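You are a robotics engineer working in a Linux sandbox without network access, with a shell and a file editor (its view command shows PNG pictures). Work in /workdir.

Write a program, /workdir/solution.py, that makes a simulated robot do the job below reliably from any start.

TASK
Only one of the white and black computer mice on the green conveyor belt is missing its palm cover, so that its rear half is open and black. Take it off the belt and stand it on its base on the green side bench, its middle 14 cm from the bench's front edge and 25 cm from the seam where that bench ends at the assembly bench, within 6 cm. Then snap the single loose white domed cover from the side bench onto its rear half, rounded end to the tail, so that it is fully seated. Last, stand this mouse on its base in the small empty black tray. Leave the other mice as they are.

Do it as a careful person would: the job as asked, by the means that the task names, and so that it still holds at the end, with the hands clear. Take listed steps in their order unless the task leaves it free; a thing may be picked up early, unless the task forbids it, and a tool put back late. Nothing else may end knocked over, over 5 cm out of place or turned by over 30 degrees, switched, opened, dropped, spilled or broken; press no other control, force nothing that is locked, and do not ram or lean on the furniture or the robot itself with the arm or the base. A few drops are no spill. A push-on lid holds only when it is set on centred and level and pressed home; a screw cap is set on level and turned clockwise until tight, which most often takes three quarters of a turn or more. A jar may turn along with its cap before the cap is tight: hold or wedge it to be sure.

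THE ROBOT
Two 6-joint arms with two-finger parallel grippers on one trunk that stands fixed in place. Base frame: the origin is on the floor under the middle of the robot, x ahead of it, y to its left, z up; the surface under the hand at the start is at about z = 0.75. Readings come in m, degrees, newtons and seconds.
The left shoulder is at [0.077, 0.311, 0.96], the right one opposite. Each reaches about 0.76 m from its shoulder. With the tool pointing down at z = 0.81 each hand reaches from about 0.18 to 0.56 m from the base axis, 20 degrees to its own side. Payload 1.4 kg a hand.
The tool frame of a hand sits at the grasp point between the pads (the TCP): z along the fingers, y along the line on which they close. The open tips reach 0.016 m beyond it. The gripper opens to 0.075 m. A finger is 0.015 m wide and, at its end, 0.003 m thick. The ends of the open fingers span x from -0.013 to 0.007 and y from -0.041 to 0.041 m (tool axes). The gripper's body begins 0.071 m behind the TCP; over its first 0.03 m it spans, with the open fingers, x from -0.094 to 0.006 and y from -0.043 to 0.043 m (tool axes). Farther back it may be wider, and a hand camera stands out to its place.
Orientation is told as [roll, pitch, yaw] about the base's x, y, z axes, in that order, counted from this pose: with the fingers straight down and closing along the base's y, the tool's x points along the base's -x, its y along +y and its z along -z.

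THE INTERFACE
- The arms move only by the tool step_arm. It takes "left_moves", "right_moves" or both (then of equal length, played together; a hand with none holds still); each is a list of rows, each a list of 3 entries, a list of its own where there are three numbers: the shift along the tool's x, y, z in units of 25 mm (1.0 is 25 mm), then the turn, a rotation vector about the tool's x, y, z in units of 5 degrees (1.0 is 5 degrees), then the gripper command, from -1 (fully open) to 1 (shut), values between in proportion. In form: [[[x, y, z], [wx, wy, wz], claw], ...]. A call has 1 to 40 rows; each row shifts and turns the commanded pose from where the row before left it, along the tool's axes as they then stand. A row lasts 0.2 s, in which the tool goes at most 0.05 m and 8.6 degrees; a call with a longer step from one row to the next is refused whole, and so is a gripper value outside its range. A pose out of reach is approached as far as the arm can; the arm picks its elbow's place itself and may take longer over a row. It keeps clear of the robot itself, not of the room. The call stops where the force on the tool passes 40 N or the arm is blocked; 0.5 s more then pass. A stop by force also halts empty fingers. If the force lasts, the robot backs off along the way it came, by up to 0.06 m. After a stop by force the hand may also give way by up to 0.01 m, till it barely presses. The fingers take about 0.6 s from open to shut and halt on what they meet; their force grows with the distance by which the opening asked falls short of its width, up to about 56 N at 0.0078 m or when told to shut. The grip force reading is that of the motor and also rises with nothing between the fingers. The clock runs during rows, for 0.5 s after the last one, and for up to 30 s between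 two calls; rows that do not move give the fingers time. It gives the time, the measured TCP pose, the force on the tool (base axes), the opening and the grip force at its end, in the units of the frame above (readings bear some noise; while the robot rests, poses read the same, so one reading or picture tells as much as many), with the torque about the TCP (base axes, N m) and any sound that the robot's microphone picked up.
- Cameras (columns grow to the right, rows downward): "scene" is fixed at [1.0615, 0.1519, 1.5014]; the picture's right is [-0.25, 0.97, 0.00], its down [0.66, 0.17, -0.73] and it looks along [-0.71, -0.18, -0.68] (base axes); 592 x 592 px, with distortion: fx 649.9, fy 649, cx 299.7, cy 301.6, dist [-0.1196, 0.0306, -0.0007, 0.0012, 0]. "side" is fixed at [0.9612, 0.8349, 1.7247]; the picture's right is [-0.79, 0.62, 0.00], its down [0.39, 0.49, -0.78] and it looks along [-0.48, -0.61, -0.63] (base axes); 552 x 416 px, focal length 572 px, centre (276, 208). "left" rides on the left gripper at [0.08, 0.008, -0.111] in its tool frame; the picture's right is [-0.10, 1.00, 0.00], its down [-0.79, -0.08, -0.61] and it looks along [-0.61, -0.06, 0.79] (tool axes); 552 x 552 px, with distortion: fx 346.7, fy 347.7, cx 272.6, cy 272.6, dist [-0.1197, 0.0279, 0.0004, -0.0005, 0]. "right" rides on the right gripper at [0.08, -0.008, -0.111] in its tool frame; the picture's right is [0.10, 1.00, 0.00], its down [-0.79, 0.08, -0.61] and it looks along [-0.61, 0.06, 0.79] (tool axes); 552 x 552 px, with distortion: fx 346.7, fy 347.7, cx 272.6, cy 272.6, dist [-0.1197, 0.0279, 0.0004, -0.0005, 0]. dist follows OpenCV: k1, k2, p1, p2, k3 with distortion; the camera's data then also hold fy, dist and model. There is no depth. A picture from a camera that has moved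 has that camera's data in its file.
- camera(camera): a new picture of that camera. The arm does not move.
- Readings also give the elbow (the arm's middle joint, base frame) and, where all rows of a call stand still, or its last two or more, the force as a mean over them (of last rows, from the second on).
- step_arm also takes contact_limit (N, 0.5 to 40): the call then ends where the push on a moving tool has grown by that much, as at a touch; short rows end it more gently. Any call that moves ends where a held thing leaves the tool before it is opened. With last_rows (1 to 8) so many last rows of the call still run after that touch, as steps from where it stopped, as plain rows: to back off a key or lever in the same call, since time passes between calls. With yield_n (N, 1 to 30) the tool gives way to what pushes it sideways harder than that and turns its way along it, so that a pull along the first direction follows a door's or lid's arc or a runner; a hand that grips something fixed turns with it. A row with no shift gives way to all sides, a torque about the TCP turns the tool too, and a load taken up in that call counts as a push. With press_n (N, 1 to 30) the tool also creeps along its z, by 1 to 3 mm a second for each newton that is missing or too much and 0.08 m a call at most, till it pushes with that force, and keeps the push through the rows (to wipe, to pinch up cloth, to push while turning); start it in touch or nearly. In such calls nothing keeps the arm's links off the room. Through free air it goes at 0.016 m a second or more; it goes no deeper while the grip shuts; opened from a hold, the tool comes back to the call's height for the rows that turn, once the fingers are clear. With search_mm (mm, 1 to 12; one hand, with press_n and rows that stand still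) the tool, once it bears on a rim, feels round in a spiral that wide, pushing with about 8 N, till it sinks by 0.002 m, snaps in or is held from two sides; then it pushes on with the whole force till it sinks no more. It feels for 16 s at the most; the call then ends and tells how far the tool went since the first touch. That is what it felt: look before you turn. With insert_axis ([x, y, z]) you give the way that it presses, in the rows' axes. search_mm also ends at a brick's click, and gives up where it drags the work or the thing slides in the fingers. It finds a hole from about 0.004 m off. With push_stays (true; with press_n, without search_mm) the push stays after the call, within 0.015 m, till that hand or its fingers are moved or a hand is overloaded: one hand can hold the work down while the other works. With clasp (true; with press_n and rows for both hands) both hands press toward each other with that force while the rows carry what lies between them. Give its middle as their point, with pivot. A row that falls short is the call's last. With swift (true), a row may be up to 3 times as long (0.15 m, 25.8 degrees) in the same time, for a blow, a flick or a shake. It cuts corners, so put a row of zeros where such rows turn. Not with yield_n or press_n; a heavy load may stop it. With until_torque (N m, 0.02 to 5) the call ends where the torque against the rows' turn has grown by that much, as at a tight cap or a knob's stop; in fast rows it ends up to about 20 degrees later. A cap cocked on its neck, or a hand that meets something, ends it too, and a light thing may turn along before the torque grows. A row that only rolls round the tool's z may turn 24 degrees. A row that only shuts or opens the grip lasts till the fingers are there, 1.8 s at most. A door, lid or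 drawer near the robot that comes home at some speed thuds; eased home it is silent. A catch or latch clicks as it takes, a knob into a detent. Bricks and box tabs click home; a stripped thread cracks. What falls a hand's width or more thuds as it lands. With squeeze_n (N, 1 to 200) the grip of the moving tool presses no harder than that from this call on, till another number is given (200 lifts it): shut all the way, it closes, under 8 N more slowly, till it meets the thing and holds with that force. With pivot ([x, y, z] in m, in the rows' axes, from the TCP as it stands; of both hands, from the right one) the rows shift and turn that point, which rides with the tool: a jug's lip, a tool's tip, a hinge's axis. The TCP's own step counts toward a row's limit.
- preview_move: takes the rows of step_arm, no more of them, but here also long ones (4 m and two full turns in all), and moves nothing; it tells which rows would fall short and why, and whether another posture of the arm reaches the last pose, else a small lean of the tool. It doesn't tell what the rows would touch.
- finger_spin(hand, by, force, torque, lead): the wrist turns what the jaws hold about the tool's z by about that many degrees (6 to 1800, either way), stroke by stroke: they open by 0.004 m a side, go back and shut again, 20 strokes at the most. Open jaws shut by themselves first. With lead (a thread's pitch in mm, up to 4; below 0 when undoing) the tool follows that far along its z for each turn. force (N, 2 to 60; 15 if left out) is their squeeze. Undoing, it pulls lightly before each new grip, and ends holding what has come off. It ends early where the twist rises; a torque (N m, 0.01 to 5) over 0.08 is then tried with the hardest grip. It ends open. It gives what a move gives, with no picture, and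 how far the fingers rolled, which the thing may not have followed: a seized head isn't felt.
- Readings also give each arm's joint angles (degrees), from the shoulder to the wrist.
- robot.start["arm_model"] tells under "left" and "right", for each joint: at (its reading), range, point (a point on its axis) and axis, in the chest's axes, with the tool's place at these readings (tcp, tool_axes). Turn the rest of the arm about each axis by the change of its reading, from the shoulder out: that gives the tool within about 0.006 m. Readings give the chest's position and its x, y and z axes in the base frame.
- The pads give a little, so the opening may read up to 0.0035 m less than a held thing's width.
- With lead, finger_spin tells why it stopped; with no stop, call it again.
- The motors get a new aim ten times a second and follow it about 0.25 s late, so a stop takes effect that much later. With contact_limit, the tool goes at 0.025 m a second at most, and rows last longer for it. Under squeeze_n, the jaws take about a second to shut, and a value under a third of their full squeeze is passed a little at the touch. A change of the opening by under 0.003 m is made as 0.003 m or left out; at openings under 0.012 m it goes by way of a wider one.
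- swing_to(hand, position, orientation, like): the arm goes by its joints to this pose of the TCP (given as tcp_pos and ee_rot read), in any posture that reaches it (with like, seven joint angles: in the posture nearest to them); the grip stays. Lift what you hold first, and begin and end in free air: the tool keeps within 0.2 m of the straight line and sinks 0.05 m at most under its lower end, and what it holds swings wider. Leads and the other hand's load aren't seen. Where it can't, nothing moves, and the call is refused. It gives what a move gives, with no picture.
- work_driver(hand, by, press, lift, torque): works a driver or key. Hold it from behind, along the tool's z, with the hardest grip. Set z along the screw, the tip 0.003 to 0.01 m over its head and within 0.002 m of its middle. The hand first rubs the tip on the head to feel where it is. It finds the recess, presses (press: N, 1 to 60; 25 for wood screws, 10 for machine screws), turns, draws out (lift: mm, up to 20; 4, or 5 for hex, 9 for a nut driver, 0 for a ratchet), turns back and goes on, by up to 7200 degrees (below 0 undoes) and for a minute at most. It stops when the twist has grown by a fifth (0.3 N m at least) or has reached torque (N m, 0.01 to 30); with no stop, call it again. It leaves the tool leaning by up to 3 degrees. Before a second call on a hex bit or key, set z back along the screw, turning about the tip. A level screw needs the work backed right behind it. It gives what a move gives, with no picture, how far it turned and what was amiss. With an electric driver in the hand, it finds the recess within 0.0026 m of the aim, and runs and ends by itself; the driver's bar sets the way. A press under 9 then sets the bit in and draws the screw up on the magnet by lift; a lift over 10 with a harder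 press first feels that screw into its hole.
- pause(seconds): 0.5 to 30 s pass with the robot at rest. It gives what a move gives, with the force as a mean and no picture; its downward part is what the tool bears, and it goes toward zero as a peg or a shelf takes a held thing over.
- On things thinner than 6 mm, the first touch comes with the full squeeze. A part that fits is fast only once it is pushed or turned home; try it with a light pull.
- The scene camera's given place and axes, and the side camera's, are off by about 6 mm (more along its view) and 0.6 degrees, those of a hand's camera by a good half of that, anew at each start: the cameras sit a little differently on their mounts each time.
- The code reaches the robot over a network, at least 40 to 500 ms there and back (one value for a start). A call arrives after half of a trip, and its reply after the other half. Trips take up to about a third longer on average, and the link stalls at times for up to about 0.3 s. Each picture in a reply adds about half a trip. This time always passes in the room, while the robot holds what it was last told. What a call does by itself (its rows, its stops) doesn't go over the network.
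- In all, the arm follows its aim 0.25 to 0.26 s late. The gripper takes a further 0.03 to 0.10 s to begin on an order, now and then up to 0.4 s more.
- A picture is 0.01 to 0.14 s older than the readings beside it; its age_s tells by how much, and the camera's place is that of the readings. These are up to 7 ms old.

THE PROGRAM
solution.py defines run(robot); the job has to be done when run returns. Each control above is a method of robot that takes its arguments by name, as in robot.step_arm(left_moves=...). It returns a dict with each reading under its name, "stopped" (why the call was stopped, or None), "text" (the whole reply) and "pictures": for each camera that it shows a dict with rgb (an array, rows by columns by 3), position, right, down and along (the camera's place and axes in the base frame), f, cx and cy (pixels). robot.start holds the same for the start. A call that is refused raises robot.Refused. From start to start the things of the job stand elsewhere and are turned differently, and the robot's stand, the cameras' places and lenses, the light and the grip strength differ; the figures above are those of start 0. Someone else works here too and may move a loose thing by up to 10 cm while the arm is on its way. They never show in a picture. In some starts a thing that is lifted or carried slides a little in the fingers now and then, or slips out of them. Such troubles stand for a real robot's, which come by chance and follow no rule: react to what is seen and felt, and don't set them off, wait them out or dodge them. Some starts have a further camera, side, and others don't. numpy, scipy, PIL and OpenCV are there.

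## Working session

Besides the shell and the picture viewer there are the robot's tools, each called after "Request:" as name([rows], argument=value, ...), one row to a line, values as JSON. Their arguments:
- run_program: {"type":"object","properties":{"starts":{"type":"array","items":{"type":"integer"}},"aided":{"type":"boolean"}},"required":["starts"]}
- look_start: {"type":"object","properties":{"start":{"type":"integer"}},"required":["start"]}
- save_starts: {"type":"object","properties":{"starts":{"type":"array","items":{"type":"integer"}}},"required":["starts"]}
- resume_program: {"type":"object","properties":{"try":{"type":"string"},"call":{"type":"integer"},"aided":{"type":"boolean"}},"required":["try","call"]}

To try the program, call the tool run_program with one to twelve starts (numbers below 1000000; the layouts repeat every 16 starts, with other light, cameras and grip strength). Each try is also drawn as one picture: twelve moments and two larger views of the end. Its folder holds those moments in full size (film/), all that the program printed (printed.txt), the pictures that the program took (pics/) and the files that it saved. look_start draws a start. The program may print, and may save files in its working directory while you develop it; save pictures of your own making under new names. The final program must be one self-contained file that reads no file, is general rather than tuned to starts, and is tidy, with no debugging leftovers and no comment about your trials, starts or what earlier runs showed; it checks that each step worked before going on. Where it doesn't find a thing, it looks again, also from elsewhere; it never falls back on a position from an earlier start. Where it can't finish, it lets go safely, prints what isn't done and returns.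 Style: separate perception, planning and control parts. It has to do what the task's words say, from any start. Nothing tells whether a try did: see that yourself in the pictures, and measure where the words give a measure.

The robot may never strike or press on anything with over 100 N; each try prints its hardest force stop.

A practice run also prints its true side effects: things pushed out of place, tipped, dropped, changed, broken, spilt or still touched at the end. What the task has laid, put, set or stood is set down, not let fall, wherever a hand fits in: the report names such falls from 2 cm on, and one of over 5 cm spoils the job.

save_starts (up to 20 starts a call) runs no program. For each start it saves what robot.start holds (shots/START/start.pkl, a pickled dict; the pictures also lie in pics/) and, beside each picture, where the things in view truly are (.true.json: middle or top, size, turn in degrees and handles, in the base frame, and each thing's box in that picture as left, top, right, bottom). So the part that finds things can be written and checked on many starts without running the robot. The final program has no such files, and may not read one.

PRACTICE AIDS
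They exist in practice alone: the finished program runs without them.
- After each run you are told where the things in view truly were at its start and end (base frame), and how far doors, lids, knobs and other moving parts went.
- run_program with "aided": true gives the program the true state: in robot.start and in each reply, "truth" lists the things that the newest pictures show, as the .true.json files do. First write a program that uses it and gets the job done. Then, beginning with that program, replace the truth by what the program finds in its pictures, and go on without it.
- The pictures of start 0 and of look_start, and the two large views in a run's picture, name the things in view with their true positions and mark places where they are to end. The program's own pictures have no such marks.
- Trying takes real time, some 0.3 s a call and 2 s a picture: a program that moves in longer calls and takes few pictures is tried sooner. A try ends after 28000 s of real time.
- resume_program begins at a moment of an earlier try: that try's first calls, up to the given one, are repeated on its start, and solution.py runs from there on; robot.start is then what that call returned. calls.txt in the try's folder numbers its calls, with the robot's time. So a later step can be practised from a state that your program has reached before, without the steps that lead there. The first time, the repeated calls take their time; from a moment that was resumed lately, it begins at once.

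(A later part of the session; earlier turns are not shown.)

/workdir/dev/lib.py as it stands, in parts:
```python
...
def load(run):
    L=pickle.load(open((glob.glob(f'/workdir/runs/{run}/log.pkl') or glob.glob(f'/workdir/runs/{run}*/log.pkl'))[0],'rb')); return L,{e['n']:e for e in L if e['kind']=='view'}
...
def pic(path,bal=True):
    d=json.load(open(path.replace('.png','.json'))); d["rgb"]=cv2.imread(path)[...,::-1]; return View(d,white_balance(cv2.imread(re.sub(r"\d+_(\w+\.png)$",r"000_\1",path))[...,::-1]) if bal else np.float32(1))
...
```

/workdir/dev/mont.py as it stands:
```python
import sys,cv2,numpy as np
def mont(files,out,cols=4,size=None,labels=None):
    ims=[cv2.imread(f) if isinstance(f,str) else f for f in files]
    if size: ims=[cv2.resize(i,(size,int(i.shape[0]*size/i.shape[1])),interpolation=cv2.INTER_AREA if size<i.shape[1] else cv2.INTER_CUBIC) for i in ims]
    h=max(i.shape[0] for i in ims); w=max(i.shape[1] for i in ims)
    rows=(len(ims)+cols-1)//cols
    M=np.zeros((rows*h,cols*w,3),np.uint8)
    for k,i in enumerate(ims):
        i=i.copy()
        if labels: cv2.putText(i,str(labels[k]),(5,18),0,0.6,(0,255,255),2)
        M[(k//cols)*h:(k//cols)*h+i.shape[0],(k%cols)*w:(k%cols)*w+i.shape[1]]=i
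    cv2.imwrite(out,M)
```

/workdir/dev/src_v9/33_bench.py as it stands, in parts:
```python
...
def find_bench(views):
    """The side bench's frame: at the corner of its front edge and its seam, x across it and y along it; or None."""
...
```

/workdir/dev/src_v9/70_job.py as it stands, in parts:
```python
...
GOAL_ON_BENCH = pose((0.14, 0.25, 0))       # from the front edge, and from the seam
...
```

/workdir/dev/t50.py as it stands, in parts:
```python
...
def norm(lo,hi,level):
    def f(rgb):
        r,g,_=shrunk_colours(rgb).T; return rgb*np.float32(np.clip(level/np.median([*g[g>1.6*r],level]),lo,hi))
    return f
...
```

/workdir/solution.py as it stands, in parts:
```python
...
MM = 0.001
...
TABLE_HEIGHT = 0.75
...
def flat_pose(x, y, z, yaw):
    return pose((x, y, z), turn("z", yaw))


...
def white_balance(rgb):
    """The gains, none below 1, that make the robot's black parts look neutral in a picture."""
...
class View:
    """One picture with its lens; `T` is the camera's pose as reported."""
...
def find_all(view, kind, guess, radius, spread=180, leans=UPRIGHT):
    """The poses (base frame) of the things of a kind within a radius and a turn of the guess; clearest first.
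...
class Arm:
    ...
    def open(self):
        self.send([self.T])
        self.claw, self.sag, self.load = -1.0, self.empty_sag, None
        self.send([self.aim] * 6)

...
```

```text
truly, at the start (base frame, m): loose-covered mouse middle [0.625, 0.195, 0.772], turned 99.0 degrees; side bench top [0.34, 0.08, 0.75], turned -90.0 degrees; black tray top [0.289, -0.324, 0.754], turned 54.0 degrees; white palm cover middle [0.34, -0.07, 0.762], turned -90.0 degrees; bag of light guides middle [0.355, 0.5, 0.798], turned -90.0 degrees; black parts tray middle [0.289, -0.324, 0.76], turned 54.0 degrees; frosted light guide middle [0.515, -0.215, 0.757], turned -81.0 degrees; frosted light guide middle [0.53, -0.238, 0.759], turned 0.0 degrees; frosted light guide middle [0.543, -0.225, 0.752], turned -157.0 degrees; frosted light guide middle [0.545, -0.239, 0.758], turned -134.0 degrees; frosted light guide middle [0.548, -0.251, 0.76], turned -110.0 degrees; frosted light guide middle [0.555, -0.264, 0.77], turned -180.0 degrees; left mouse button middle [0.558, -0.024, 0.78], turned to -0.0 degrees (shut 0.0, open 1.0); frosted light guide middle [0.556, -0.268, 0.761], turned -111.0 degrees; yellow thumb button middle [0.568, -0.04, 0.775], slid to -0.0 (shut 0.0, open 0.001); frosted light guide middle [0.57, -0.252, 0.767], turned 52.0 degrees
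truly, at the end (base frame, m): loose-covered mouse middle [0.291, -0.326, 0.773], turned 54.0 degrees; side bench top [0.34, 0.08, 0.75], turned -90.0 degrees; black tray top [0.289, -0.324, 0.754], turned 54.0 degrees; bag of light guides middle [0.355, 0.5, 0.798], turned -90.0 degrees; right mouse button middle [0.302, -0.356, 0.781], turned to -0.0 degrees (shut 0.0, open 1.0); yellow speed button middle [0.299, -0.332, 0.788], slid to -0.0 (shut 0.0, open 0.001); scroll wheel middle [0.319, -0.346, 0.778], turned to -0.0 degrees (shut 0.0, open 360.0); frosted light guide middle [0.282, -0.32, 0.782], turned 54.0 degrees; left mouse button middle [0.323, -0.327, 0.781], turned to -0.0 degrees (shut 0.0, open 1.0); white palm cover middle [0.26, -0.303, 0.778], turned 55.0 degrees; yellow thumb button middle [0.319, -0.308, 0.776], slid to -0.0 (shut 0.0, open 0.001); black parts tray middle [0.289, -0.324, 0.76], turned 54.0 degrees; left mouse button middle [0.554, 0.639, 0.78], turned to -0.0 degrees (shut 0.0, open 1.0); yellow thumb button middle [0.564, 0.623, 0.775], slid to -0.0 (shut 0.0, open 0.001); scroll wheel middle [0.55, 0.659, 0.777], turned to -0.0 degrees (shut 0.0, open 360.0); right mouse button middle [0.574, 0.318, 0.78], turned to -0.0 degrees (shut 0.0, open 1.0)
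truly, parts that move: left mouse button turns from 0 (shut) to 1 (open) degrees: -0 at the start, -0 to -0 on the way, -0 at the end; yellow thumb button slides from 0 (shut) to 1 (open) mm: -0 at the start, -0 to -0 on the way, -0 at the end; left mouse button turns from 0 (shut) to 1 (open) degrees: -0 at the start, -0 to -0 on the way, -0 at the end; left mouse button turns from 0 (shut) to 1 (open) degrees: -0 at the start, -0 to -0 on the way, -0 at the end; scroll wheel turns from 0 (shut) to 360 (open) degrees: -0 at the start, -0 to -0 on the way, -0 at the end; right mouse button turns from 0 (shut) to 1 (open) degrees: -0 at the start, -0 to -0 on the way, -0 at the end; scroll wheel turns from 0 (shut) to 360 (open) degrees: -0 at the start, -0 to -0 on the way, -0 at the end; yellow speed button slides from 0 (shut) to 1 (open) mm: -0 at the start, -0 to -0 on the way, -0 at the end
Done.

start 926088: the program ran to its end; ended at 255 s after 161 calls; force stops 0; side effects: none; picture: runs/055_start926088/film.png
truly, at the start (base frame, m): loose-covered mouse middle [0.695, 0.179, 0.772], turned -116.0 degrees; side bench top [0.34, 0.08, 0.75], turned -90.0 degrees; black tray top [0.366, -0.364, 0.754], turned -168.0 degrees; bag of light guides middle [0.355, 0.5, 0.798], turned -90.0 degrees; white palm cover middle [0.34, -0.07, 0.762], turned -90.0 degrees; left mouse button middle [0.554, 0.639, 0.78], turned to -0.0 degrees (shut 0.0, open 1.0); black parts tray middle [0.366, -0.364, 0.76], turned -168.0 degrees; frosted light guide middle [0.515, -0.215, 0.757], turned -81.0 degrees; right mouse button middle [0.562, 0.674, 0.78], turned to -0.0 degrees (shut 0.0, open 1.0); finished mouse middle [0.584, 0.65, 0.772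], turned -104.0 degrees; frosted light guide middle [0.53, -0.238, 0.759], turned 0.0 degrees; right mouse button middle [0.574, 0.318, 0.78], turned to -0.0 degrees (shut 0.0, open 1.0); frosted light guide middle [0.543, -0.225, 0.752], turned -157.0 degrees; frosted light guide middle [0.545, -0.239, 0.758], turned -134.0 degrees; scroll wheel middle [0.566, 0.3, 0.777], turned to -0.0 degrees (shut 0.0, open 360.0); frosted light guide middle [0.548, -0.251, 0.76], turned -110.0 degrees
truly, at the end (base frame, m): loose-covered mouse middle [0.364, -0.367, 0.773], turned 177.0 degrees; side bench top [0.34, 0.08, 0.75], turned -90.0 degrees; black tray top [0.366, -0.364, 0.754], turned -168.0 degrees; bag of light guides middle [0.355, 0.5, 0.798], turned -90.0 degrees; white palm cover middle [0.362, -0.405, 0.778], turned 177.0 degrees; frosted light guide middle [0.364, -0.377, 0.782], turned 177.0 degrees; yellow speed button middle [0.365, -0.357, 0.788], slid to -0.0 (shut 0.0, open 0.001); yellow thumb button middle [0.334, -0.352, 0.776], slid to -0.0 (shut 0.0, open 0.001); left mouse button middle [0.347, -0.339, 0.781], turned to -0.0 degrees (shut 0.0, open 1.0); scroll wheel middle [0.366, -0.332, 0.778], turned to 0.0 degrees (shut 0.0, open 360.0); right mouse button middle [0.384, -0.341, 0.781], turned to -0.0 degrees (shut 0.0, open 1.0); black parts tray middle [0.366, -0.364, 0.76], turned -168.0 degrees; frosted light guide middle [0.53, -0.238, 0.759], turned 0.0 degrees; frosted light guide middle [0.555, -0.264, 0.77], turned -180.0 degrees; frosted light guide middle [0.556, -0.268, 0.761], turned -111.0 degrees; right mouse button middle [0.574, 0.318, 0.78], turned to -0.0 degrees (shut 0.0, open 1.0)
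truly, parts that move: left mouse button turns from 0 (shut) to 1 (open) degrees: -0 at the start, -0 to -0 on the way, -0 at the end; right mouse button turns from 0 (shut) to 1 (open) degrees: -0 at the start, -0 to -0 on the way, -0 at the end; right mouse button turns from 0 (shut) to 1 (open) degrees: -0 at the start, -0 to -0 on the way, -0 at the end; scroll wheel turns from 0 (shut) to 360 (open) degrees: -0 at the start, -0 to -0 on the way, 0 at the end; left mouse button turns from 0 (shut) to 1 (open) degrees: -0 at the start, -0 to -0 on the way, -0 at the end; left mouse button turns from 0 (shut) to 1 (open) degrees: -0 at the start, -0 to -0 on the way, -0 at the end; yellow thumb button slides from 0 (shut) to 1 (open) mm: -0 at the start, -0 to -0 on the way, -0 at the end; scroll wheel turns from 0 (shut) to 360 (open) degrees: -0 at the start, -0 to -0 on the way, -0 at the end
Done.

start 437609: the program ran to its end; ended at 304 s after 166 calls; force stops 0; side effects: none; picture: runs/055_start437609/film.png
truly, at the start (base frame, m): loose-covered mouse middle [0.63, 0.243, 0.772], turned -82.0 degrees; side bench top [0.34, 0.13, 0.75], turned -90.0 degrees; black tray top [0.361, -0.317, 0.754], turned 162.0 degrees; white palm cover middle [0.34, -0.02, 0.762], turned -90.0 degrees; bag of light guides middle [0.355, 0.551, 0.798], turned -90.0 degrees; frosted light guide middle [0.515, -0.165, 0.757], turned -81.0 degrees; black parts tray middle [0.361, -0.317, 0.76], turned 162.0 degrees; frosted light guide middle [0.53, -0.188, 0.759], turned 0.0 degrees; frosted light guide middle [0.543, -0.175, 0.752], turned -157.0 degrees; frosted light guide middle [0.545, -0.189, 0.758], turned -134.0 degrees; frosted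 light guide middle [0.548, -0.201, 0.76], turned -110.0 degrees; left mouse button middle [0.558, 0.026, 0.78], turned to -0.0 degrees (shut 0.0, open 1.0); frosted light guide middle [0.555, -0.214, 0.77], turned -179.0 degrees; yellow thumb button middle [0.568, 0.01, 0.775], slid to -0.0 (shut 0.0, open 0.001); scroll wheel middle [0.555, 0.046, 0.777], turned to -0.0 degrees (shut 0.0, open 360.0); frosted light guide middle [0.556, -0.218, 0.761], turned -111.0 degrees
truly, at the end (base frame, m): loose-covered mouse middle [0.364, -0.318, 0.773], turned -25.0 degrees; side bench top [0.34, 0.13, 0.75], turned -90.0 degrees; black tray top [0.361, -0.317, 0.754], turned 162.0 degrees; bag of light guides middle [0.355, 0.551, 0.798], turned -90.0 degrees; scroll wheel middle [0.35, -0.349, 0.778], turned to 0.0 degrees (shut 0.0, open 360.0); right mouse button middle [0.336, -0.334, 0.781], turned to -0.0 degrees (shut 0.0, open 1.0); left mouse button middle [0.369, -0.35, 0.781], turned to -0.0 degrees (shut 0.0, open 1.0); yellow speed button middle [0.36, -0.327, 0.788], slid to -0.0 (shut 0.0, open 0.001); yellow thumb button middle [0.387, -0.342, 0.776], slid to -0.0 (shut 0.0, open 0.001); frosted light guide middle [0.369, -0.308, 0.782], turned -25.0 degrees; black parts tray middle [0.361, -0.317, 0.76], turned 162.0 degrees; white palm cover middle [0.38, -0.283, 0.778], turned -25.0 degrees; right mouse button middle [0.574, 0.368, 0.78], turned to -0.0 degrees (shut 0.0, open 1.0); scroll wheel middle [0.566, 0.35, 0.777], turned to -0.0 degrees (shut 0.0, open 360.0); left mouse button middle [0.574, 0.332, 0.78], turned to -0.0 degrees (shut 0.0, open 1.0); yellow speed button middle [0.591, 0.35, 0.787], slid to -0.0 (shut 0.0, open 0.001)
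truly, parts that move: left mouse button turns from 0 (shut) to 1 (open) degrees: -0 at the start, -0 to -0 on the way, -0 at the end; yellow thumb button slides from 0 (shut) to 1 (open) mm: -0 at the start, -0 to -0 on the way, -0 at the end; scroll wheel turns from 0 (shut) to 360 (open) degrees: -0 at the start, -0 to -0 on the way, 0 at the end; right mouse button turns from 0 (shut) to 1 (open) degrees: -0 at the start, -0 to -0 on the way, -0 at the end; scroll wheel turns from 0 (shut) to 360 (open) degrees: -0 at the start, -0 to -0 on the way, -0 at the end; left mouse button turns from 0 (shut) to 1 (open) degrees: -0 at the start, -0 to -0 on the way, -0 at the end; yellow speed button slides from 0 (shut) to 1 (open) mm: -0 at the start, -0 to -0 on the way, -0 at the end; left mouse button turns from 0 (shut) to 1 (open) degrees: -0 at the start, -0 to -0 on the way, -0 at the end
Done.

start 548330: the program ran to its end; ended at 328 s after 207 calls; force stops 0; side effects: none; picture: runs/055_start548330/film.png
truly, at the start (base frame, m): loose-covered mouse middle [0.697, 0.188, 0.772], turned -93.0 degrees; side bench top [0.39, 0.18, 0.75], turned -90.0 degrees; black tray top [0.421, -0.154, 0.754], turned 13.0 degrees; black parts tray middle [0.421, -0.154, 0.76], turned 13.0 degrees; white palm cover middle [0.39, 0.03, 0.762], turned -90.0 degrees; frosted light guide middle [0.565, -0.115, 0.757], turned -81.0 degrees; frosted light guide middle [0.58, -0.138, 0.759], turned 0.0 degrees; frosted light guide middle [0.593, -0.125, 0.752], turned -157.0 degrees; frosted light guide middle [0.595, -0.139, 0.758], turned -134.0 degrees; frosted light guide middle [0.598, -0.151, 0.76], turned -110.0 degrees; frosted light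 guide middle [0.605, -0.164, 0.77], turned -180.0 degrees; frosted light guide middle [0.606, -0.168, 0.761], turned -111.0 degrees; frosted light guide middle [0.612, -0.174, 0.754], turned -131.0 degrees; frosted light guide middle [0.62, -0.152, 0.767], turned 52.0 degrees; frosted light guide middle [0.62, -0.175, 0.762], turned -8.0 degrees; left mouse button middle [0.608, 0.076, 0.78], turned to -0.0 degrees (shut 0.0, open 1.0)
truly, at the end (base frame, m): loose-covered mouse middle [0.424, -0.157, 0.773], turned -175.0 degrees; side bench top [0.39, 0.18, 0.75], turned -90.0 degrees; black tray top [0.421, -0.154, 0.754], turned 13.0 degrees; bag of light guides middle [0.405, 0.6, 0.798], turned -90.0 degrees; white palm cover middle [0.427, -0.195, 0.778], turned -175.0 degrees; frosted light guide middle [0.425, -0.167, 0.782], turned -175.0 degrees; yellow thumb button middle [0.392, -0.147, 0.776], slid to -0.0 (shut 0.0, open 0.001); yellow speed button middle [0.423, -0.147, 0.788], slid to -0.0 (shut 0.0, open 0.001); scroll wheel middle [0.616, 0.4, 0.777], turned to -0.0 degrees (shut 0.0, open 360.0); right mouse button middle [0.624, 0.418, 0.78], turned to -0.0 degrees (shut 0.0, open 1.0); black parts tray middle [0.421, -0.154, 0.76], turned 13.0 degrees; left mouse button middle [0.403, -0.132, 0.781], turned to -0.0 degrees (shut 0.0, open 1.0); left mouse button middle [0.624, 0.382, 0.78], turned to -0.0 degrees (shut 0.0, open 1.0); yellow speed button middle [0.641, 0.4, 0.787], slid to -0.0 (shut 0.0, open 0.001); scroll wheel middle [0.421, -0.122, 0.778], turned to 2.8 degrees (shut 0.0, open 360.0); right mouse button middle [0.439, -0.129, 0.781], turned to -0.0 degrees (shut 0.0, open 1.0)
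truly, parts that move: left mouse button turns from 0 (shut) to 1 (open) degrees: -0 at the start, -0 to -0 on the way, -0 at the end; scroll wheel turns from 0 (shut) to 360 (open) degrees: -0 at the start, -0 to 2.8 on the way, 2.8 at the end; right mouse button turns from 0 (shut) to 1 (open) degrees: -0 at the start, -0 to -0 on the way, -0 at the end; left mouse button turns from 0 (shut) to 1 (open) degrees: -0 at the start, -0 to -0 on the way, -0 at the end; yellow speed button slides from 0 (shut) to 1 (open) mm: -0 at the start, -0 to -0 on the way, -0 at the end; yellow thumb button slides from 0 (shut) to 1 (open) mm: -0 at the start, -0 to -0 on the way, -0 at the end; left mouse button turns from 0 (shut) to 1 (open) degrees: -0 at the start, -0 to -0 on the way, -0 at the end; scroll wheel turns from 0 (shut) to 360 (open) degrees: -0 at the start, -0 to -0 on the way, -0 at the end
Looking again, because the left arm did not get through (stopped in row 2 (left hand): the held thing left the tool; the commanded pose is now the measured one)
Done.

start 659051: the program ran to its end; ended at 224 s after 154 calls; force stops 0; side effects: none; picture: runs/055_start659051/film.png
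truly, at the start (base frame, m): loose-covered mouse middle [0.583, 0.157, 0.772], turned -99.0 degrees; side bench top [0.34, 0.13, 0.75], turned -90.0 degrees; black tray top [0.316, -0.187, 0.754], turned 36.0 degrees; bag of light guides middle [0.355, 0.55, 0.798], turned -90.0 degrees; white palm cover middle [0.34, -0.02, 0.762], turned -90.0 degrees; black parts tray middle [0.316, -0.187, 0.76], turned 36.0 degrees; frosted light guide middle [0.515, -0.165, 0.757], turned -81.0 degrees; frosted light guide middle [0.53, -0.188, 0.759], turned 0.0 degrees; frosted light guide middle [0.543, -0.175, 0.752], turned -157.0 degrees; frosted light guide middle [0.545, -0.189, 0.758], turned -134.0 degrees; left mouse button middle [0.558, 0.026, 0.78], turned to -0.0 degrees (shut 0.0, open 1.0); frosted light guide middle [0.548, -0.201, 0.76], turned -110.0 degrees; scroll wheel middle [0.555, 0.046, 0.777], turned to -0.0 degrees (shut 0.0, open 360.0); yellow thumb button middle [0.568, 0.01, 0.775], slid to -0.0 (shut 0.0, open 0.001); frosted light guide middle [0.555, -0.214, 0.77], turned -180.0 degrees; right mouse button middle [0.574, 0.368, 0.78], turned to -0.0 degrees (shut 0.0, open 1.0)
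truly, at the end (base frame, m): loose-covered mouse middle [0.317, -0.195, 0.773], turned -137.0 degrees; side bench top [0.34, 0.13, 0.75], turned -90.0 degrees; black tray top [0.316, -0.187, 0.754], turned 36.0 degrees; bag of light guides middle [0.355, 0.55, 0.798], turned -90.0 degrees; white palm cover middle [0.343, -0.223, 0.778], turned -136.0 degrees; yellow thumb button middle [0.286, -0.207, 0.776], slid to -0.0 (shut 0.0, open 0.001); frosted light guide middle [0.324, -0.203, 0.782], turned -137.0 degrees; yellow speed button middle [0.31, -0.188, 0.788], slid to -0.0 (shut 0.0, open 0.001); left mouse button middle [0.285, -0.188, 0.781], turned to -0.0 degrees (shut 0.0, open 1.0); black parts tray middle [0.316, -0.187, 0.76], turned 36.0 degrees; scroll wheel middle [0.293, -0.17, 0.778], turned to 0.0 degrees (shut 0.0, open 360.0); right mouse button middle [0.312, -0.163, 0.781], turned to -0.0 degrees (shut 0.0, open 1.0); right mouse button middle [0.574, 0.368, 0.78], turned to -0.0 degrees (shut 0.0, open 1.0); scroll wheel middle [0.566, 0.35, 0.777], turned to -0.0 degrees (shut 0.0, open 360.0); left mouse button middle [0.574, 0.332, 0.78], turned to -0.0 degrees (shut 0.0, open 1.0); yellow speed button middle [0.591, 0.35, 0.787], slid to -0.0 (shut 0.0, open 0.001)
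truly, parts that move: left mouse button turns from 0 (shut) to 1 (open) degrees: -0 at the start, -0 to -0 on the way, -0 at the end; scroll wheel turns from 0 (shut) to 360 (open) degrees: -0 at the start, -0 to -0 on the way, 0 at the end; yellow thumb button slides from 0 (shut) to 1 (open) mm: -0 at the start, -0 to -0 on the way, -0 at the end; right mouse button turns from 0 (shut) to 1 (open) degrees: -0 at the start, -0 to -0 on the way, -0 at the end; left mouse button turns from 0 (shut) to 1 (open) degrees: -0 at the start, -0 to -0 on the way, -0 at the end; yellow speed button slides from 0 (shut) to 1 (open) mm: -0 at the start, -0 to -0 on the way, -0 at the end; left mouse button turns from 0 (shut) to 1 (open) degrees: -0 at the start, -0 to -0 on the way, -0 at the end; scroll wheel turns from 0 (shut) to 360 (open) degrees: -0 at the start, -0 to -0 on the way, -0 at the end
Done.

start 769772: the program ran to its end; ended at 268 s after 167 calls; force stops 0; side effects: none; picture: runs/055_start769772/film.png
truly, at the start (base frame, m): loose-covered mouse middle [0.614, 0.251, 0.772], turned -90.0 degrees; side bench top [0.29, 0.18, 0.75], turned -90.0 degrees; black tray top [0.321, -0.15, 0.754], turned 156.0 degrees; bag of light guides middle [0.305, 0.6, 0.798], turned -90.0 degrees; black parts tray middle [0.321, -0.15, 0.76], turned 156.0 degrees; white palm cover middle [0.29, 0.03, 0.762], turned -90.0 degrees; frosted light guide middle [0.465, -0.115, 0.757], turned -81.0 degrees; frosted light guide middle [0.48, -0.138, 0.759], turned 0.0 degrees; frosted light guide middle [0.493, -0.125, 0.752], turned -157.0 degrees; frosted light guide middle [0.495, -0.139, 0.758], turned -134.0 degrees; frosted light guide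 middle [0.498, -0.151, 0.76], turned -110.0 degrees; frosted light guide middle [0.505, -0.164, 0.77], turned -180.0 degrees; frosted light guide middle [0.506, -0.168, 0.761], turned -111.0 degrees; frosted light guide middle [0.52, -0.152, 0.767], turned 52.0 degrees; frosted light guide middle [0.512, -0.174, 0.754], turned -131.0 degrees; frosted light guide middle [0.52, -0.175, 0.762], turned -8.0 degrees
truly, at the end (base frame, m): loose-covered mouse middle [0.321, -0.149, 0.773], turned -16.0 degrees; side bench top [0.29, 0.18, 0.75], turned -90.0 degrees; black tray top [0.321, -0.15, 0.754], turned 157.0 degrees; bag of light guides middle [0.305, 0.6, 0.798], turned -90.0 degrees; scroll wheel middle [0.516, 0.4, 0.777], turned to -0.0 degrees (shut 0.0, open 360.0); right mouse button middle [0.524, 0.418, 0.78], turned to -0.0 degrees (shut 0.0, open 1.0); left mouse button middle [0.524, 0.382, 0.78], turned to -0.0 degrees (shut 0.0, open 1.0); yellow speed button middle [0.541, 0.4, 0.787], slid to -0.0 (shut 0.0, open 0.001); yellow thumb button middle [0.538, 0.369, 0.775], slid to -0.0 (shut 0.0, open 0.001); finished mouse middle [0.551, 0.4, 0.772], turned -90.0 degrees; frosted light guide middle [0.561, 0.4, 0.781], turned -90.0 degrees; scroll wheel middle [0.311, -0.182, 0.778], turned to -0.0 degrees (shut 0.0, open 360.0); left mouse button middle [0.331, -0.18, 0.781], turned to -0.0 degrees (shut 0.0, open 1.0); right mouse button middle [0.296, -0.17, 0.781], turned to -0.0 degrees (shut 0.0, open 1.0); yellow speed button middle [0.318, -0.158, 0.788], slid to -0.0 (shut 0.0, open 0.001); yellow thumb button middle [0.347, -0.17, 0.776], slid to -0.0 (shut 0.0, open 0.001)
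truly, parts that move: scroll wheel turns from 0 (shut) to 360 (open) degrees: -0 at the start, -0 to -0 on the way, -0 at the end; right mouse button turns from 0 (shut) to 1 (open) degrees: -0 at the start, -0 to -0 on the way, -0 at the end; left mouse button turns from 0 (shut) to 1 (open) degrees: -0 at the start, -0 to -0 on the way, -0 at the end; yellow speed button slides from 0 (shut) to 1 (open) mm: -0 at the start, -0 to -0 on the way, -0 at the end; yellow thumb button slides from 0 (shut) to 1 (open) mm: -0 at the start, -0 to -0 on the way, -0 at the end; left mouse button turns from 0 (shut) to 1 (open) degrees: -0 at the start, -0 to -0 on the way, -0 at the end; right mouse button turns from 0 (shut) to 1 (open) degrees: -0 at the start, -0 to -0 on the way, -0 at the end; scroll wheel turns from 0 (shut) to 360 (open) degrees: -0 at the start, -0 to -0 on the way, -0 at the end
Done.

start 880493: the program ran to its end; ended at 247 s after 163 calls; force stops 0; side effects: none; picture: runs/055_start880493/film.png
truly, at the start (base frame, m): loose-covered mouse middle [0.686, 0.186, 0.772], turned -125.0 degrees; side bench top [0.34, 0.08, 0.75], turned -90.0 degrees; black tray top [0.356, -0.279, 0.754], turned 98.0 degrees; bag of light guides middle [0.355, 0.5, 0.798], turned -90.0 degrees; white palm cover middle [0.34, -0.07, 0.762], turned -90.0 degrees; black parts tray middle [0.356, -0.279, 0.76], turned 98.0 degrees; frosted light guide middle [0.515, -0.215, 0.757], turned -81.0 degrees; frosted light guide middle [0.53, -0.238, 0.759], turned 0.0 degrees; frosted light guide middle [0.543, -0.225, 0.752], turned -157.0 degrees; frosted light guide middle [0.545, -0.239, 0.758], turned -134.0 degrees; frosted light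 guide middle [0.548, -0.251, 0.76], turned -110.0 degrees; frosted light guide middle [0.555, -0.264, 0.77], turned -180.0 degrees; frosted light guide middle [0.556, -0.268, 0.761], turned -111.0 degrees; frosted light guide middle [0.57, -0.252, 0.767], turned 52.0 degrees; frosted light guide middle [0.562, -0.274, 0.754], turned -131.0 degrees; frosted light guide middle [0.57, -0.275, 0.762], turned -8.0 degrees
truly, at the end (base frame, m): loose-covered mouse middle [0.354, -0.278, 0.773], turned 98.0 degrees; side bench top [0.34, 0.08, 0.75], turned -90.0 degrees; black tray top [0.356, -0.279, 0.754], turned 98.0 degrees; bag of light guides middle [0.355, 0.5, 0.798], turned -90.0 degrees; white palm cover middle [0.315, -0.283, 0.778], turned 98.0 degrees; frosted light guide middle [0.343, -0.279, 0.782], turned 98.0 degrees; yellow speed button middle [0.363, -0.277, 0.788], slid to -0.0 (shut 0.0, open 0.001); right mouse button middle [0.382, -0.293, 0.781], turned to -0.0 degrees (shut 0.0, open 1.0); scroll wheel middle [0.388, -0.273, 0.778], turned to -0.0 degrees (shut 0.0, open 360.0); black parts tray middle [0.356, -0.279, 0.76], turned 98.0 degrees; left mouse button middle [0.378, -0.256, 0.781], turned to -0.0 degrees (shut 0.0, open 1.0); yellow thumb button middle [0.362, -0.246, 0.776], slid to -0.0 (shut 0.0, open 0.001); left mouse button middle [0.554, 0.639, 0.78], turned to -0.0 degrees (shut 0.0, open 1.0); yellow thumb button middle [0.564, 0.623, 0.775], slid to -0.0 (shut 0.0, open 0.001); right mouse button middle [0.574, 0.318, 0.78], turned to -0.0 degrees (shut 0.0, open 1.0); scroll wheel middle [0.566, 0.3, 0.777], turned to -0.0 degrees (shut 0.0, open 360.0)
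truly, parts that move: left mouse button turns from 0 (shut) to 1 (open) degrees: -0 at the start, -0 to -0 on the way, -0 at the end; yellow thumb button slides from 0 (shut) to 1 (open) mm: -0 at the start, -0 to -0 on the way, -0 at the end; right mouse button turns from 0 (shut) to 1 (open) degrees: -0 at the start, -0 to -0 on the way, -0 at the end; scroll wheel turns from 0 (shut) to 360 (open) degrees: -0 at the start, -0 to -0 on the way, -0 at the end; right mouse button turns from 0 (shut) to 1 (open) degrees: -0 at the start, -0 to -0 on the way, -0 at the end; left mouse button turns from 0 (shut) to 1 (open) degrees: -0 at the start, -0 to -0 on the way, -0 at the end; yellow speed button slides from 0 (shut) to 1 (open) mm: -0 at the start, -0 to -0 on the way, -0 at the end; scroll wheel turns from 0 (shut) to 360 (open) degrees: -0 at the start, -0 to -0 on the way, -0 at the end
Done.

start 391214: the program ran to its end; ended at 238 s after 155 calls; force stops 0; side effects: none; picture: runs/055_start391214/film.png
truly, at the start (base frame, m): loose-covered mouse middle [0.714, 0.155, 0.772], turned -119.0 degrees; side bench top [0.34, 0.08, 0.75], turned -90.0 degrees; black tray top [0.38, -0.287, 0.754], turned -72.0 degrees; bag of light guides middle [0.355, 0.5, 0.798], turned -90.0 degrees; white palm cover middle [0.34, -0.07, 0.762], turned -90.0 degrees; black parts tray middle [0.38, -0.287, 0.76], turned -72.0 degrees; frosted light guide middle [0.515, -0.215, 0.757], turned -81.0 degrees; frosted light guide middle [0.53, -0.238, 0.759], turned 0.0 degrees; left mouse button middle [0.558, -0.024, 0.78], turned to -0.0 degrees (shut 0.0, open 1.0); frosted light guide middle [0.543, -0.225, 0.752], turned -157.0 degrees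; frosted light guide middle [0.545, -0.239, 0.758], turned -134.0 degrees; yellow thumb button middle [0.568, -0.04, 0.775], slid to -0.0 (shut 0.0, open 0.001); scroll wheel middle [0.555, -0.004, 0.777], turned to -0.0 degrees (shut 0.0, open 360.0); frosted light guide middle [0.548, -0.251, 0.76], turned -110.0 degrees; frosted light guide middle [0.555, -0.264, 0.77], turned -180.0 degrees; yellow speed button middle [0.579, -0.011, 0.787], slid to -0.0 (shut 0.0, open 0.001)
truly, at the end (base frame, m): loose-covered mouse middle [0.384, -0.285, 0.773], turned 108.0 degrees; side bench top [0.34, 0.08, 0.75], turned -90.0 degrees; black tray top [0.38, -0.287, 0.754], turned -72.0 degrees; bag of light guides middle [0.355, 0.5, 0.798], turned -90.0 degrees; white palm cover middle [0.347, -0.297, 0.778], turned 109.0 degrees; frosted light guide middle [0.373, -0.289, 0.782], turned 108.0 degrees; yellow speed button middle [0.393, -0.282, 0.788], slid to -0.0 (shut 0.0, open 0.001); right mouse button middle [0.414, -0.295, 0.781], turned to -0.0 degrees (shut 0.0, open 1.0); black parts tray middle [0.38, -0.287, 0.76], turned -72.0 degrees; scroll wheel middle [0.416, -0.275, 0.778], turned to 0.0 degrees (shut 0.0, open 360.0); left mouse button middle [0.403, -0.26, 0.781], turned to -0.0 degrees (shut 0.0, open 1.0); yellow thumb button middle [0.386, -0.252, 0.776], slid to -0.0 (shut 0.0, open 0.001); right mouse button middle [0.574, 0.318, 0.78], turned to -0.0 degrees (shut 0.0, open 1.0); frosted light guide middle [0.53, -0.238, 0.759], turned 0.0 degrees; scroll wheel middle [0.566, 0.3, 0.777], turned to -0.0 degrees (shut 0.0, open 360.0); frosted light guide middle [0.556, -0.268, 0.761], turned -111.0 degrees
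truly, parts that move: left mouse button turns from 0 (shut) to 1 (open) degrees: -0 at the start, -0 to -0 on the way, -0 at the end; yellow thumb button slides from 0 (shut) to 1 (open) mm: -0 at the start, -0 to -0 on the way, -0 at the end; scroll wheel turns from 0 (shut) to 360 (open) degrees: -0 at the start, -0 to -0 on the way, 0 at the end; yellow speed button slides from 0 (shut) to 1 (open) mm: -0 at the start, -0 to -0 on the way, -0 at the end; right mouse button turns from 0 (shut) to 1 (open) degrees: -0 at the start, -0 to -0 on the way, -0 at the end; scroll wheel turns from 0 (shut) to 360 (open) degrees: -0 at the start, -0 to -0 on the way, -0 at the end; left mouse button turns from 0 (shut) to 1 (open) degrees: -0 at the start, -0 to -0 on the way, 0 at the end; right mouse button turns from 0 (shut) to 1 (open) degrees: -0 at the start, -0 to -0 on the way, 0 at the end
Done.

start 602335: the program ran to its end; ended at 299 s after 153 calls; force stops 0; side effects: none; picture: runs/055_start602335/film.png
truly, at the start (base frame, m): loose-covered mouse middle [0.645, 0.188, 0.772], turned -130.0 degrees; side bench top [0.34, 0.13, 0.75], turned -90.0 degrees; black tray top [0.352, -0.268, 0.754], turned 120.0 degrees; white palm cover middle [0.34, -0.02, 0.762], turned -90.0 degrees; black parts tray middle [0.352, -0.268, 0.76], turned 120.0 degrees; frosted light guide middle [0.515, -0.165, 0.757], turned -81.0 degrees; frosted light guide middle [0.53, -0.188, 0.759], turned 0.0 degrees; frosted light guide middle [0.543, -0.175, 0.752], turned -157.0 degrees; frosted light guide middle [0.545, -0.189, 0.758], turned -134.0 degrees; frosted light guide middle [0.548, -0.201, 0.76], turned -110.0 degrees; frosted light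 guide middle [0.555, -0.214, 0.77], turned -180.0 degrees; frosted light guide middle [0.556, -0.218, 0.761], turned -111.0 degrees; frosted light guide middle [0.57, -0.202, 0.767], turned 52.0 degrees; frosted light guide middle [0.562, -0.224, 0.754], turned -131.0 degrees; frosted light guide middle [0.57, -0.225, 0.762], turned -8.0 degrees; left mouse button middle [0.558, 0.026, 0.78], turned to -0.0 degrees (shut 0.0, open 1.0)
truly, at the end (base frame, m): loose-covered mouse middle [0.355, -0.269, 0.773], turned 127.0 degrees; side bench top [0.34, 0.13, 0.75], turned -90.0 degrees; black tray top [0.352, -0.268, 0.754], turned 120.0 degrees; bag of light guides middle [0.355, 0.55, 0.798], turned -90.0 degrees; white palm cover middle [0.324, -0.292, 0.778], turned 128.0 degrees; frosted light guide middle [0.346, -0.275, 0.782], turned 127.0 degrees; yellow speed button middle [0.362, -0.263, 0.788], slid to -0.0 (shut 0.0, open 0.001); right mouse button middle [0.387, -0.267, 0.781], turned to -0.0 degrees (shut 0.0, open 1.0); black parts tray middle [0.352, -0.268, 0.76], turned 120.0 degrees; yellow thumb button middle [0.346, -0.236, 0.776], slid to -0.0 (shut 0.0, open 0.001); left mouse button middle [0.365, -0.238, 0.781], turned to -0.0 degrees (shut 0.0, open 1.0); scroll wheel middle [0.382, -0.248, 0.778], turned to -0.0 degrees (shut 0.0, open 360.0); right mouse button middle [0.574, 0.368, 0.78], turned to -0.0 degrees (shut 0.0, open 1.0); scroll wheel middle [0.566, 0.35, 0.777], turned to -0.0 degrees (shut 0.0, open 360.0); left mouse button middle [0.574, 0.332, 0.78], turned to -0.0 degrees (shut 0.0, open 1.0); yellow speed button middle [0.591, 0.35, 0.787], slid to -0.0 (shut 0.0, open 0.001)
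truly, parts that move: left mouse button turns from 0 (shut) to 1 (open) degrees: -0 at the start, -0 to -0 on the way, -0 at the end; right mouse button turns from 0 (shut) to 1 (open) degrees: -0 at the start, -0 to -0 on the way, -0 at the end; scroll wheel turns from 0 (shut) to 360 (open) degrees: -0 at the start, -0 to -0 on the way, -0 at the end; yellow speed button slides from 0 (shut) to 1 (open) mm: -0 at the start, -0 to -0 on the way, -0 at the end; yellow thumb button slides from 0 (shut) to 1 (open) mm: -0 at the start, -0 to -0 on the way, -0 at the end; left mouse button turns from 0 (shut) to 1 (open) degrees: -0 at the start, -0 to -0 on the way, -0 at the end; scroll wheel turns from 0 (shut) to 360 (open) degrees: -0 at the start, -0 to -0 on the way, -0 at the end; right mouse button turns from 0 (shut) to 1 (open) degrees: -0 at the start, -0 to -0 on the way, -0 at the end
Done.
```

```bash
cd /workdir/dev; export OMP_NUM_THREADS=1 OPENBLAS_NUM_THREADS=1; cat > final_check.py <<'E'
from lib import *
bench={571204:(.34,.13),683925:(.34,.08),794646:(.39,.13),815367:(.34,.08),926088:(.34,.08),437609:(.34,.13),548330:(.39,.18),659051:(.34,.13),769772:(.29,.18),880493:(.34,.08),391214:(.34,.08),602335:(.34,.13)}
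ims=[];lab=[]
for s,(x,y) in bench.items():
    d=f'../runs/055_start{s}'
    ps=sorted(glob.glob(d+'/pics/*.png')); ims.append(cv2.imread(ps[-1])); lab.append(str(s))
    goal=flat_pose(x,y+.01,TABLE_HEIGHT,0); cam=json.load(open(d+'/pics/000_scene.json')); gains=white_balance(cv2.imread(d+'/pics/000_scene.png')[...,::-1]); out=[]
    for f in sorted(glob.glob(d+'/film/*.png'))[2:]:
        im=cv2.imread(f)[...,::-1]; ref=cv2.imread(d+'/pics/000_scene.png')
        if im.shape!=ref.shape: im=cv2.resize(np.ascontiguousarray(im),ref.shape[1::-1])
        v=View(dict(cam,rgb=im),gains)
        for kind in ('open mouse','mouse'):
            for T in find_all(v,kind,goal,0.12)[:1]:
                out.append('%s %s %.0fmm'%(os.path.basename(f)[3:-4],kind,np.linalg.norm((T-goal)[:2,3])/MM))
    print(s,out)
mont(ims,'m1.png',4,330,lab)
E
python final_check.py; cmp ../solution.py ../runs/055_start602335/solution.py && echo same file
```

```text
571204 []
683925 []
794646 []
815367 []
926088 []
437609 []
548330 []
659051 []
769772 []
880493 []
391214 []
602335 []
same file
```

View /workdir/dev/m1.png

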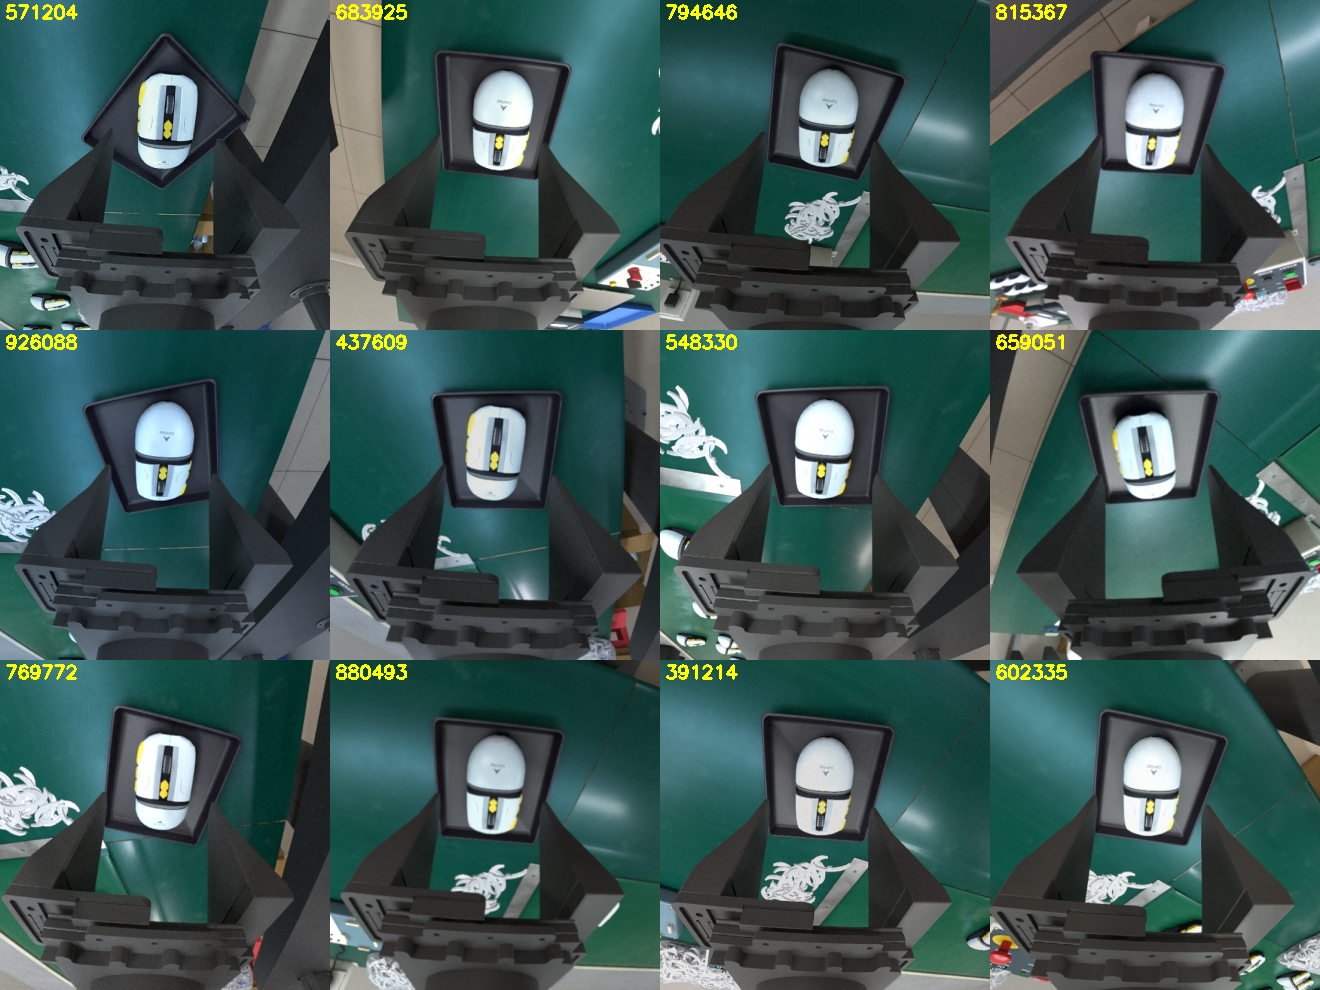

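View /workdir/runs/055_start548330/film.png

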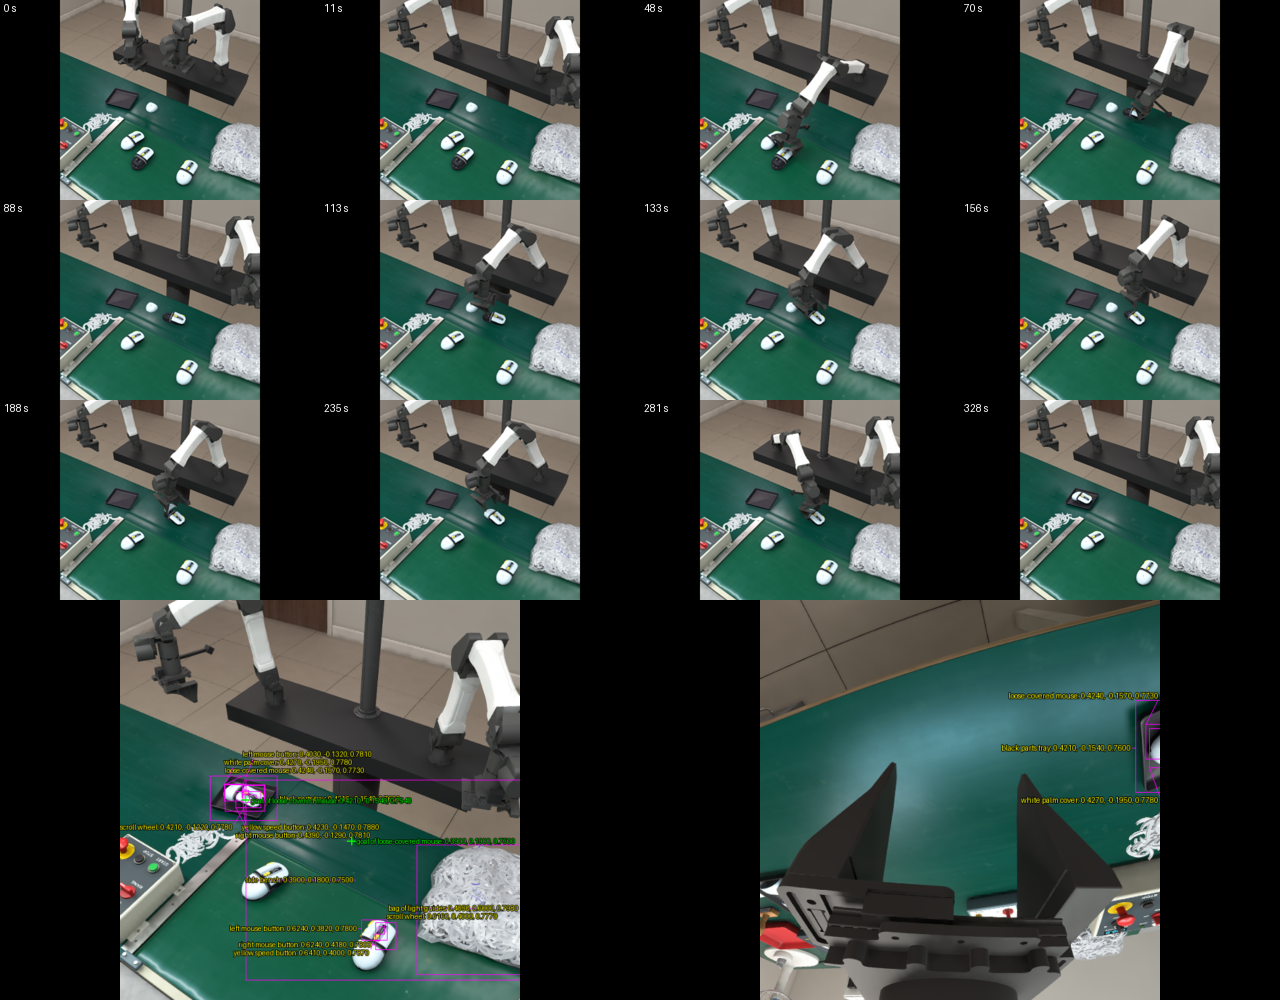

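```bash
cd /workdir/dev; export OMP_NUM_THREADS=1 OPENBLAS_NUM_THREADS=1; cat > final_check2.py <<'E'
from lib import *
bench={571204:(.34,.13),683925:(.34,.08),794646:(.39,.13),815367:(.34,.08),926088:(.34,.08),437609:(.34,.13),548330:(.39,.18),659051:(.34,.13),769772:(.29,.18),880493:(.34,.08),391214:(.34,.08),602335:(.34,.13)}
for s,(x,y) in bench.items():
    d=f'../runs/055_start{s}'
    goal=flat_pose(x,y+.01,TABLE_HEIGHT,0); out=[]
    for f in sorted(glob.glob(d+'/pics/*t.png'))[6:]:
        v=pic(f)
        if v.T[2,3]<TABLE_HEIGHT+0.17 : continue
        for kind in ('open mouse','mouse'):
            for T in find_all(v,kind,goal,0.11)[:1]:
                out.append('%s:%s%.0f'%(os.path.basename(f)[:3],kind[0],np.linalg.norm((T-goal)[:2,3])/MM))
    print(s,' '.join(out),flush=True)
E
timeout 560 python final_check2.py
```

```text
571204 052:o20 055:o22 059:o22 062:o20 083:o21 086:o21 104:m21 106:m20 111:m21 114:m21 123:m19 129:m47
683925 067:o11 071:o7 074:o4 096:o3 114:m5 116:m5 121:m6 123:m6 131:m4 137:m30 148:m29
794646 052:o16 056:o14 059:o14 081:o13 083:o13 096:m14 098:m13 103:m14 113:m14 120:m17
815367 062:o40 066:o27 069:o21 087:o36 090:o20 092:o20 094:o20 116:m20 118:m19 123:m18 127:m16 138:m19 141:m26 154:m25
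926088 066:o4 070:o5 073:o5 096:o6 098:o5 100:o6 116:m5 118:m4 125:m6 133:m6 139:m17 150:m14
437609 072:o6 075:o7 079:o12 095:o13 098:o13 113:m13 115:m12 120:m14 122:m15 130:m13 137:m15
548330 059:o3 064:o3 092:o10 097:o14 101:o11 104:o9 125:o9 127:o10 129:o10 151:m9 153:m9 158:m10 161:m8 169:m8 175:m12
659051 054:o19 058:o9 065:o8 070:o11 083:o10 088:o8 103:m9 105:m9 110:m9 121:m8 125:m10
769772 070:o18 074:o20 099:o18 116:m19 118:m19 123:m20 133:m19 139:m17
880493 054:o46 058:o38 061:o38 090:o37 108:m38 110:m38 125:m36 133:m39 139:m30 150:m28
391214 063:o15 067:o11 070:o11 089:o10 105:m11 107:m11 122:m11 129:m17 140:m14
602335 051:o6 055:o15 059:o12 086:o11 088:o11 104:m11 106:m10 111:m9 122:m12 129:m41
```

```bash
cd /workdir/dev; export OMP_NUM_THREADS=1 OPENBLAS_NUM_THREADS=1; cat > final_check3.py <<'E'
from lib import *
bench={571204:(.34,.13),683925:(.34,.08),794646:(.39,.13),815367:(.34,.08),926088:(.34,.08),437609:(.34,.13),548330:(.39,.18),659051:(.34,.13),769772:(.29,.18),880493:(.34,.08),391214:(.34,.08),602335:(.34,.13)}
for s,(x,y) in bench.items():
    d=f'../runs/055_start{s}'
    vs=[pic(f) for f in sorted(glob.glob(d+'/pics/000_*.png'))]
    vs+=[pic(sorted(glob.glob(d+'/pics/*_scene.png'))[1])]
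    b=find_bench(vs); print(s, None if b is None else ((b@GOAL_ON_BENCH)[:2,3]-[x,y+.01])/MM)
E
python final_check3.py; sed -n 30,60p ../runs/055_start880493/calls.txt | tr '\n' ';'; ls ../runs/055_start880493/pics | grep png | head -24 | tr '\n' ' '
```

```text
571204 [-2.   21.51]
683925 [4.84 4.31]
794646 [-2.04 -7.77]
815367 [-16.61 -18.16]
926088 [ 6.53 -4.94]
437609 [10.83 -4.18]
548330 [-1.59 -6.6 ]
659051 [-3.25 -6.31]
769772 [16.    6.28]
880493 [24.23 -9.72]
391214 [ 4.74 -6.24]
602335 [ 5.57 10.28]
30 64.3 s step_arm;31 65.3 s step_arm;32 66.3 s step_arm;33 67.2 s step_arm;34 68.2 s step_arm;35 69.2 s step_arm;36 70.2 s step_arm;37 71.2 s step_arm;38 72.0 s step_arm;39 73.9 s step_arm;40 75.9 s step_arm;41 76.0 s camera;42 82.3 s step_arm;43 83.5 s step_arm;44 83.6 s camera;45 89.2 s step_arm;46 90.4 s step_arm;47 90.5 s camera;48 92.1 s step_arm;49 93.3 s step_arm;50 93.4 s camera;51 98.9 s step_arm;52 100.1 s step_arm;53 101.3 s step_arm;54 101.4 s camera;55 102.7 s step_arm;56 102.7 s camera;57 104.7 s step_arm;58 104.7 s camera;59 106.0 s step_arm;60 107.2 s step_arm;000_left.png 000_right.png 000_scene.png 000_side.png 004_scene.png 008_left.png 013_left.png 015_left.png 018_left.png 020_left.png 022_left.png 028_left.png 031_left.png 050_left.png 054_left.png 058_left.png 061_left.png 066_left.png 068_left.png 071_left.png 074_left.png 080_left.png 082_left.png 085_left.png 
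```

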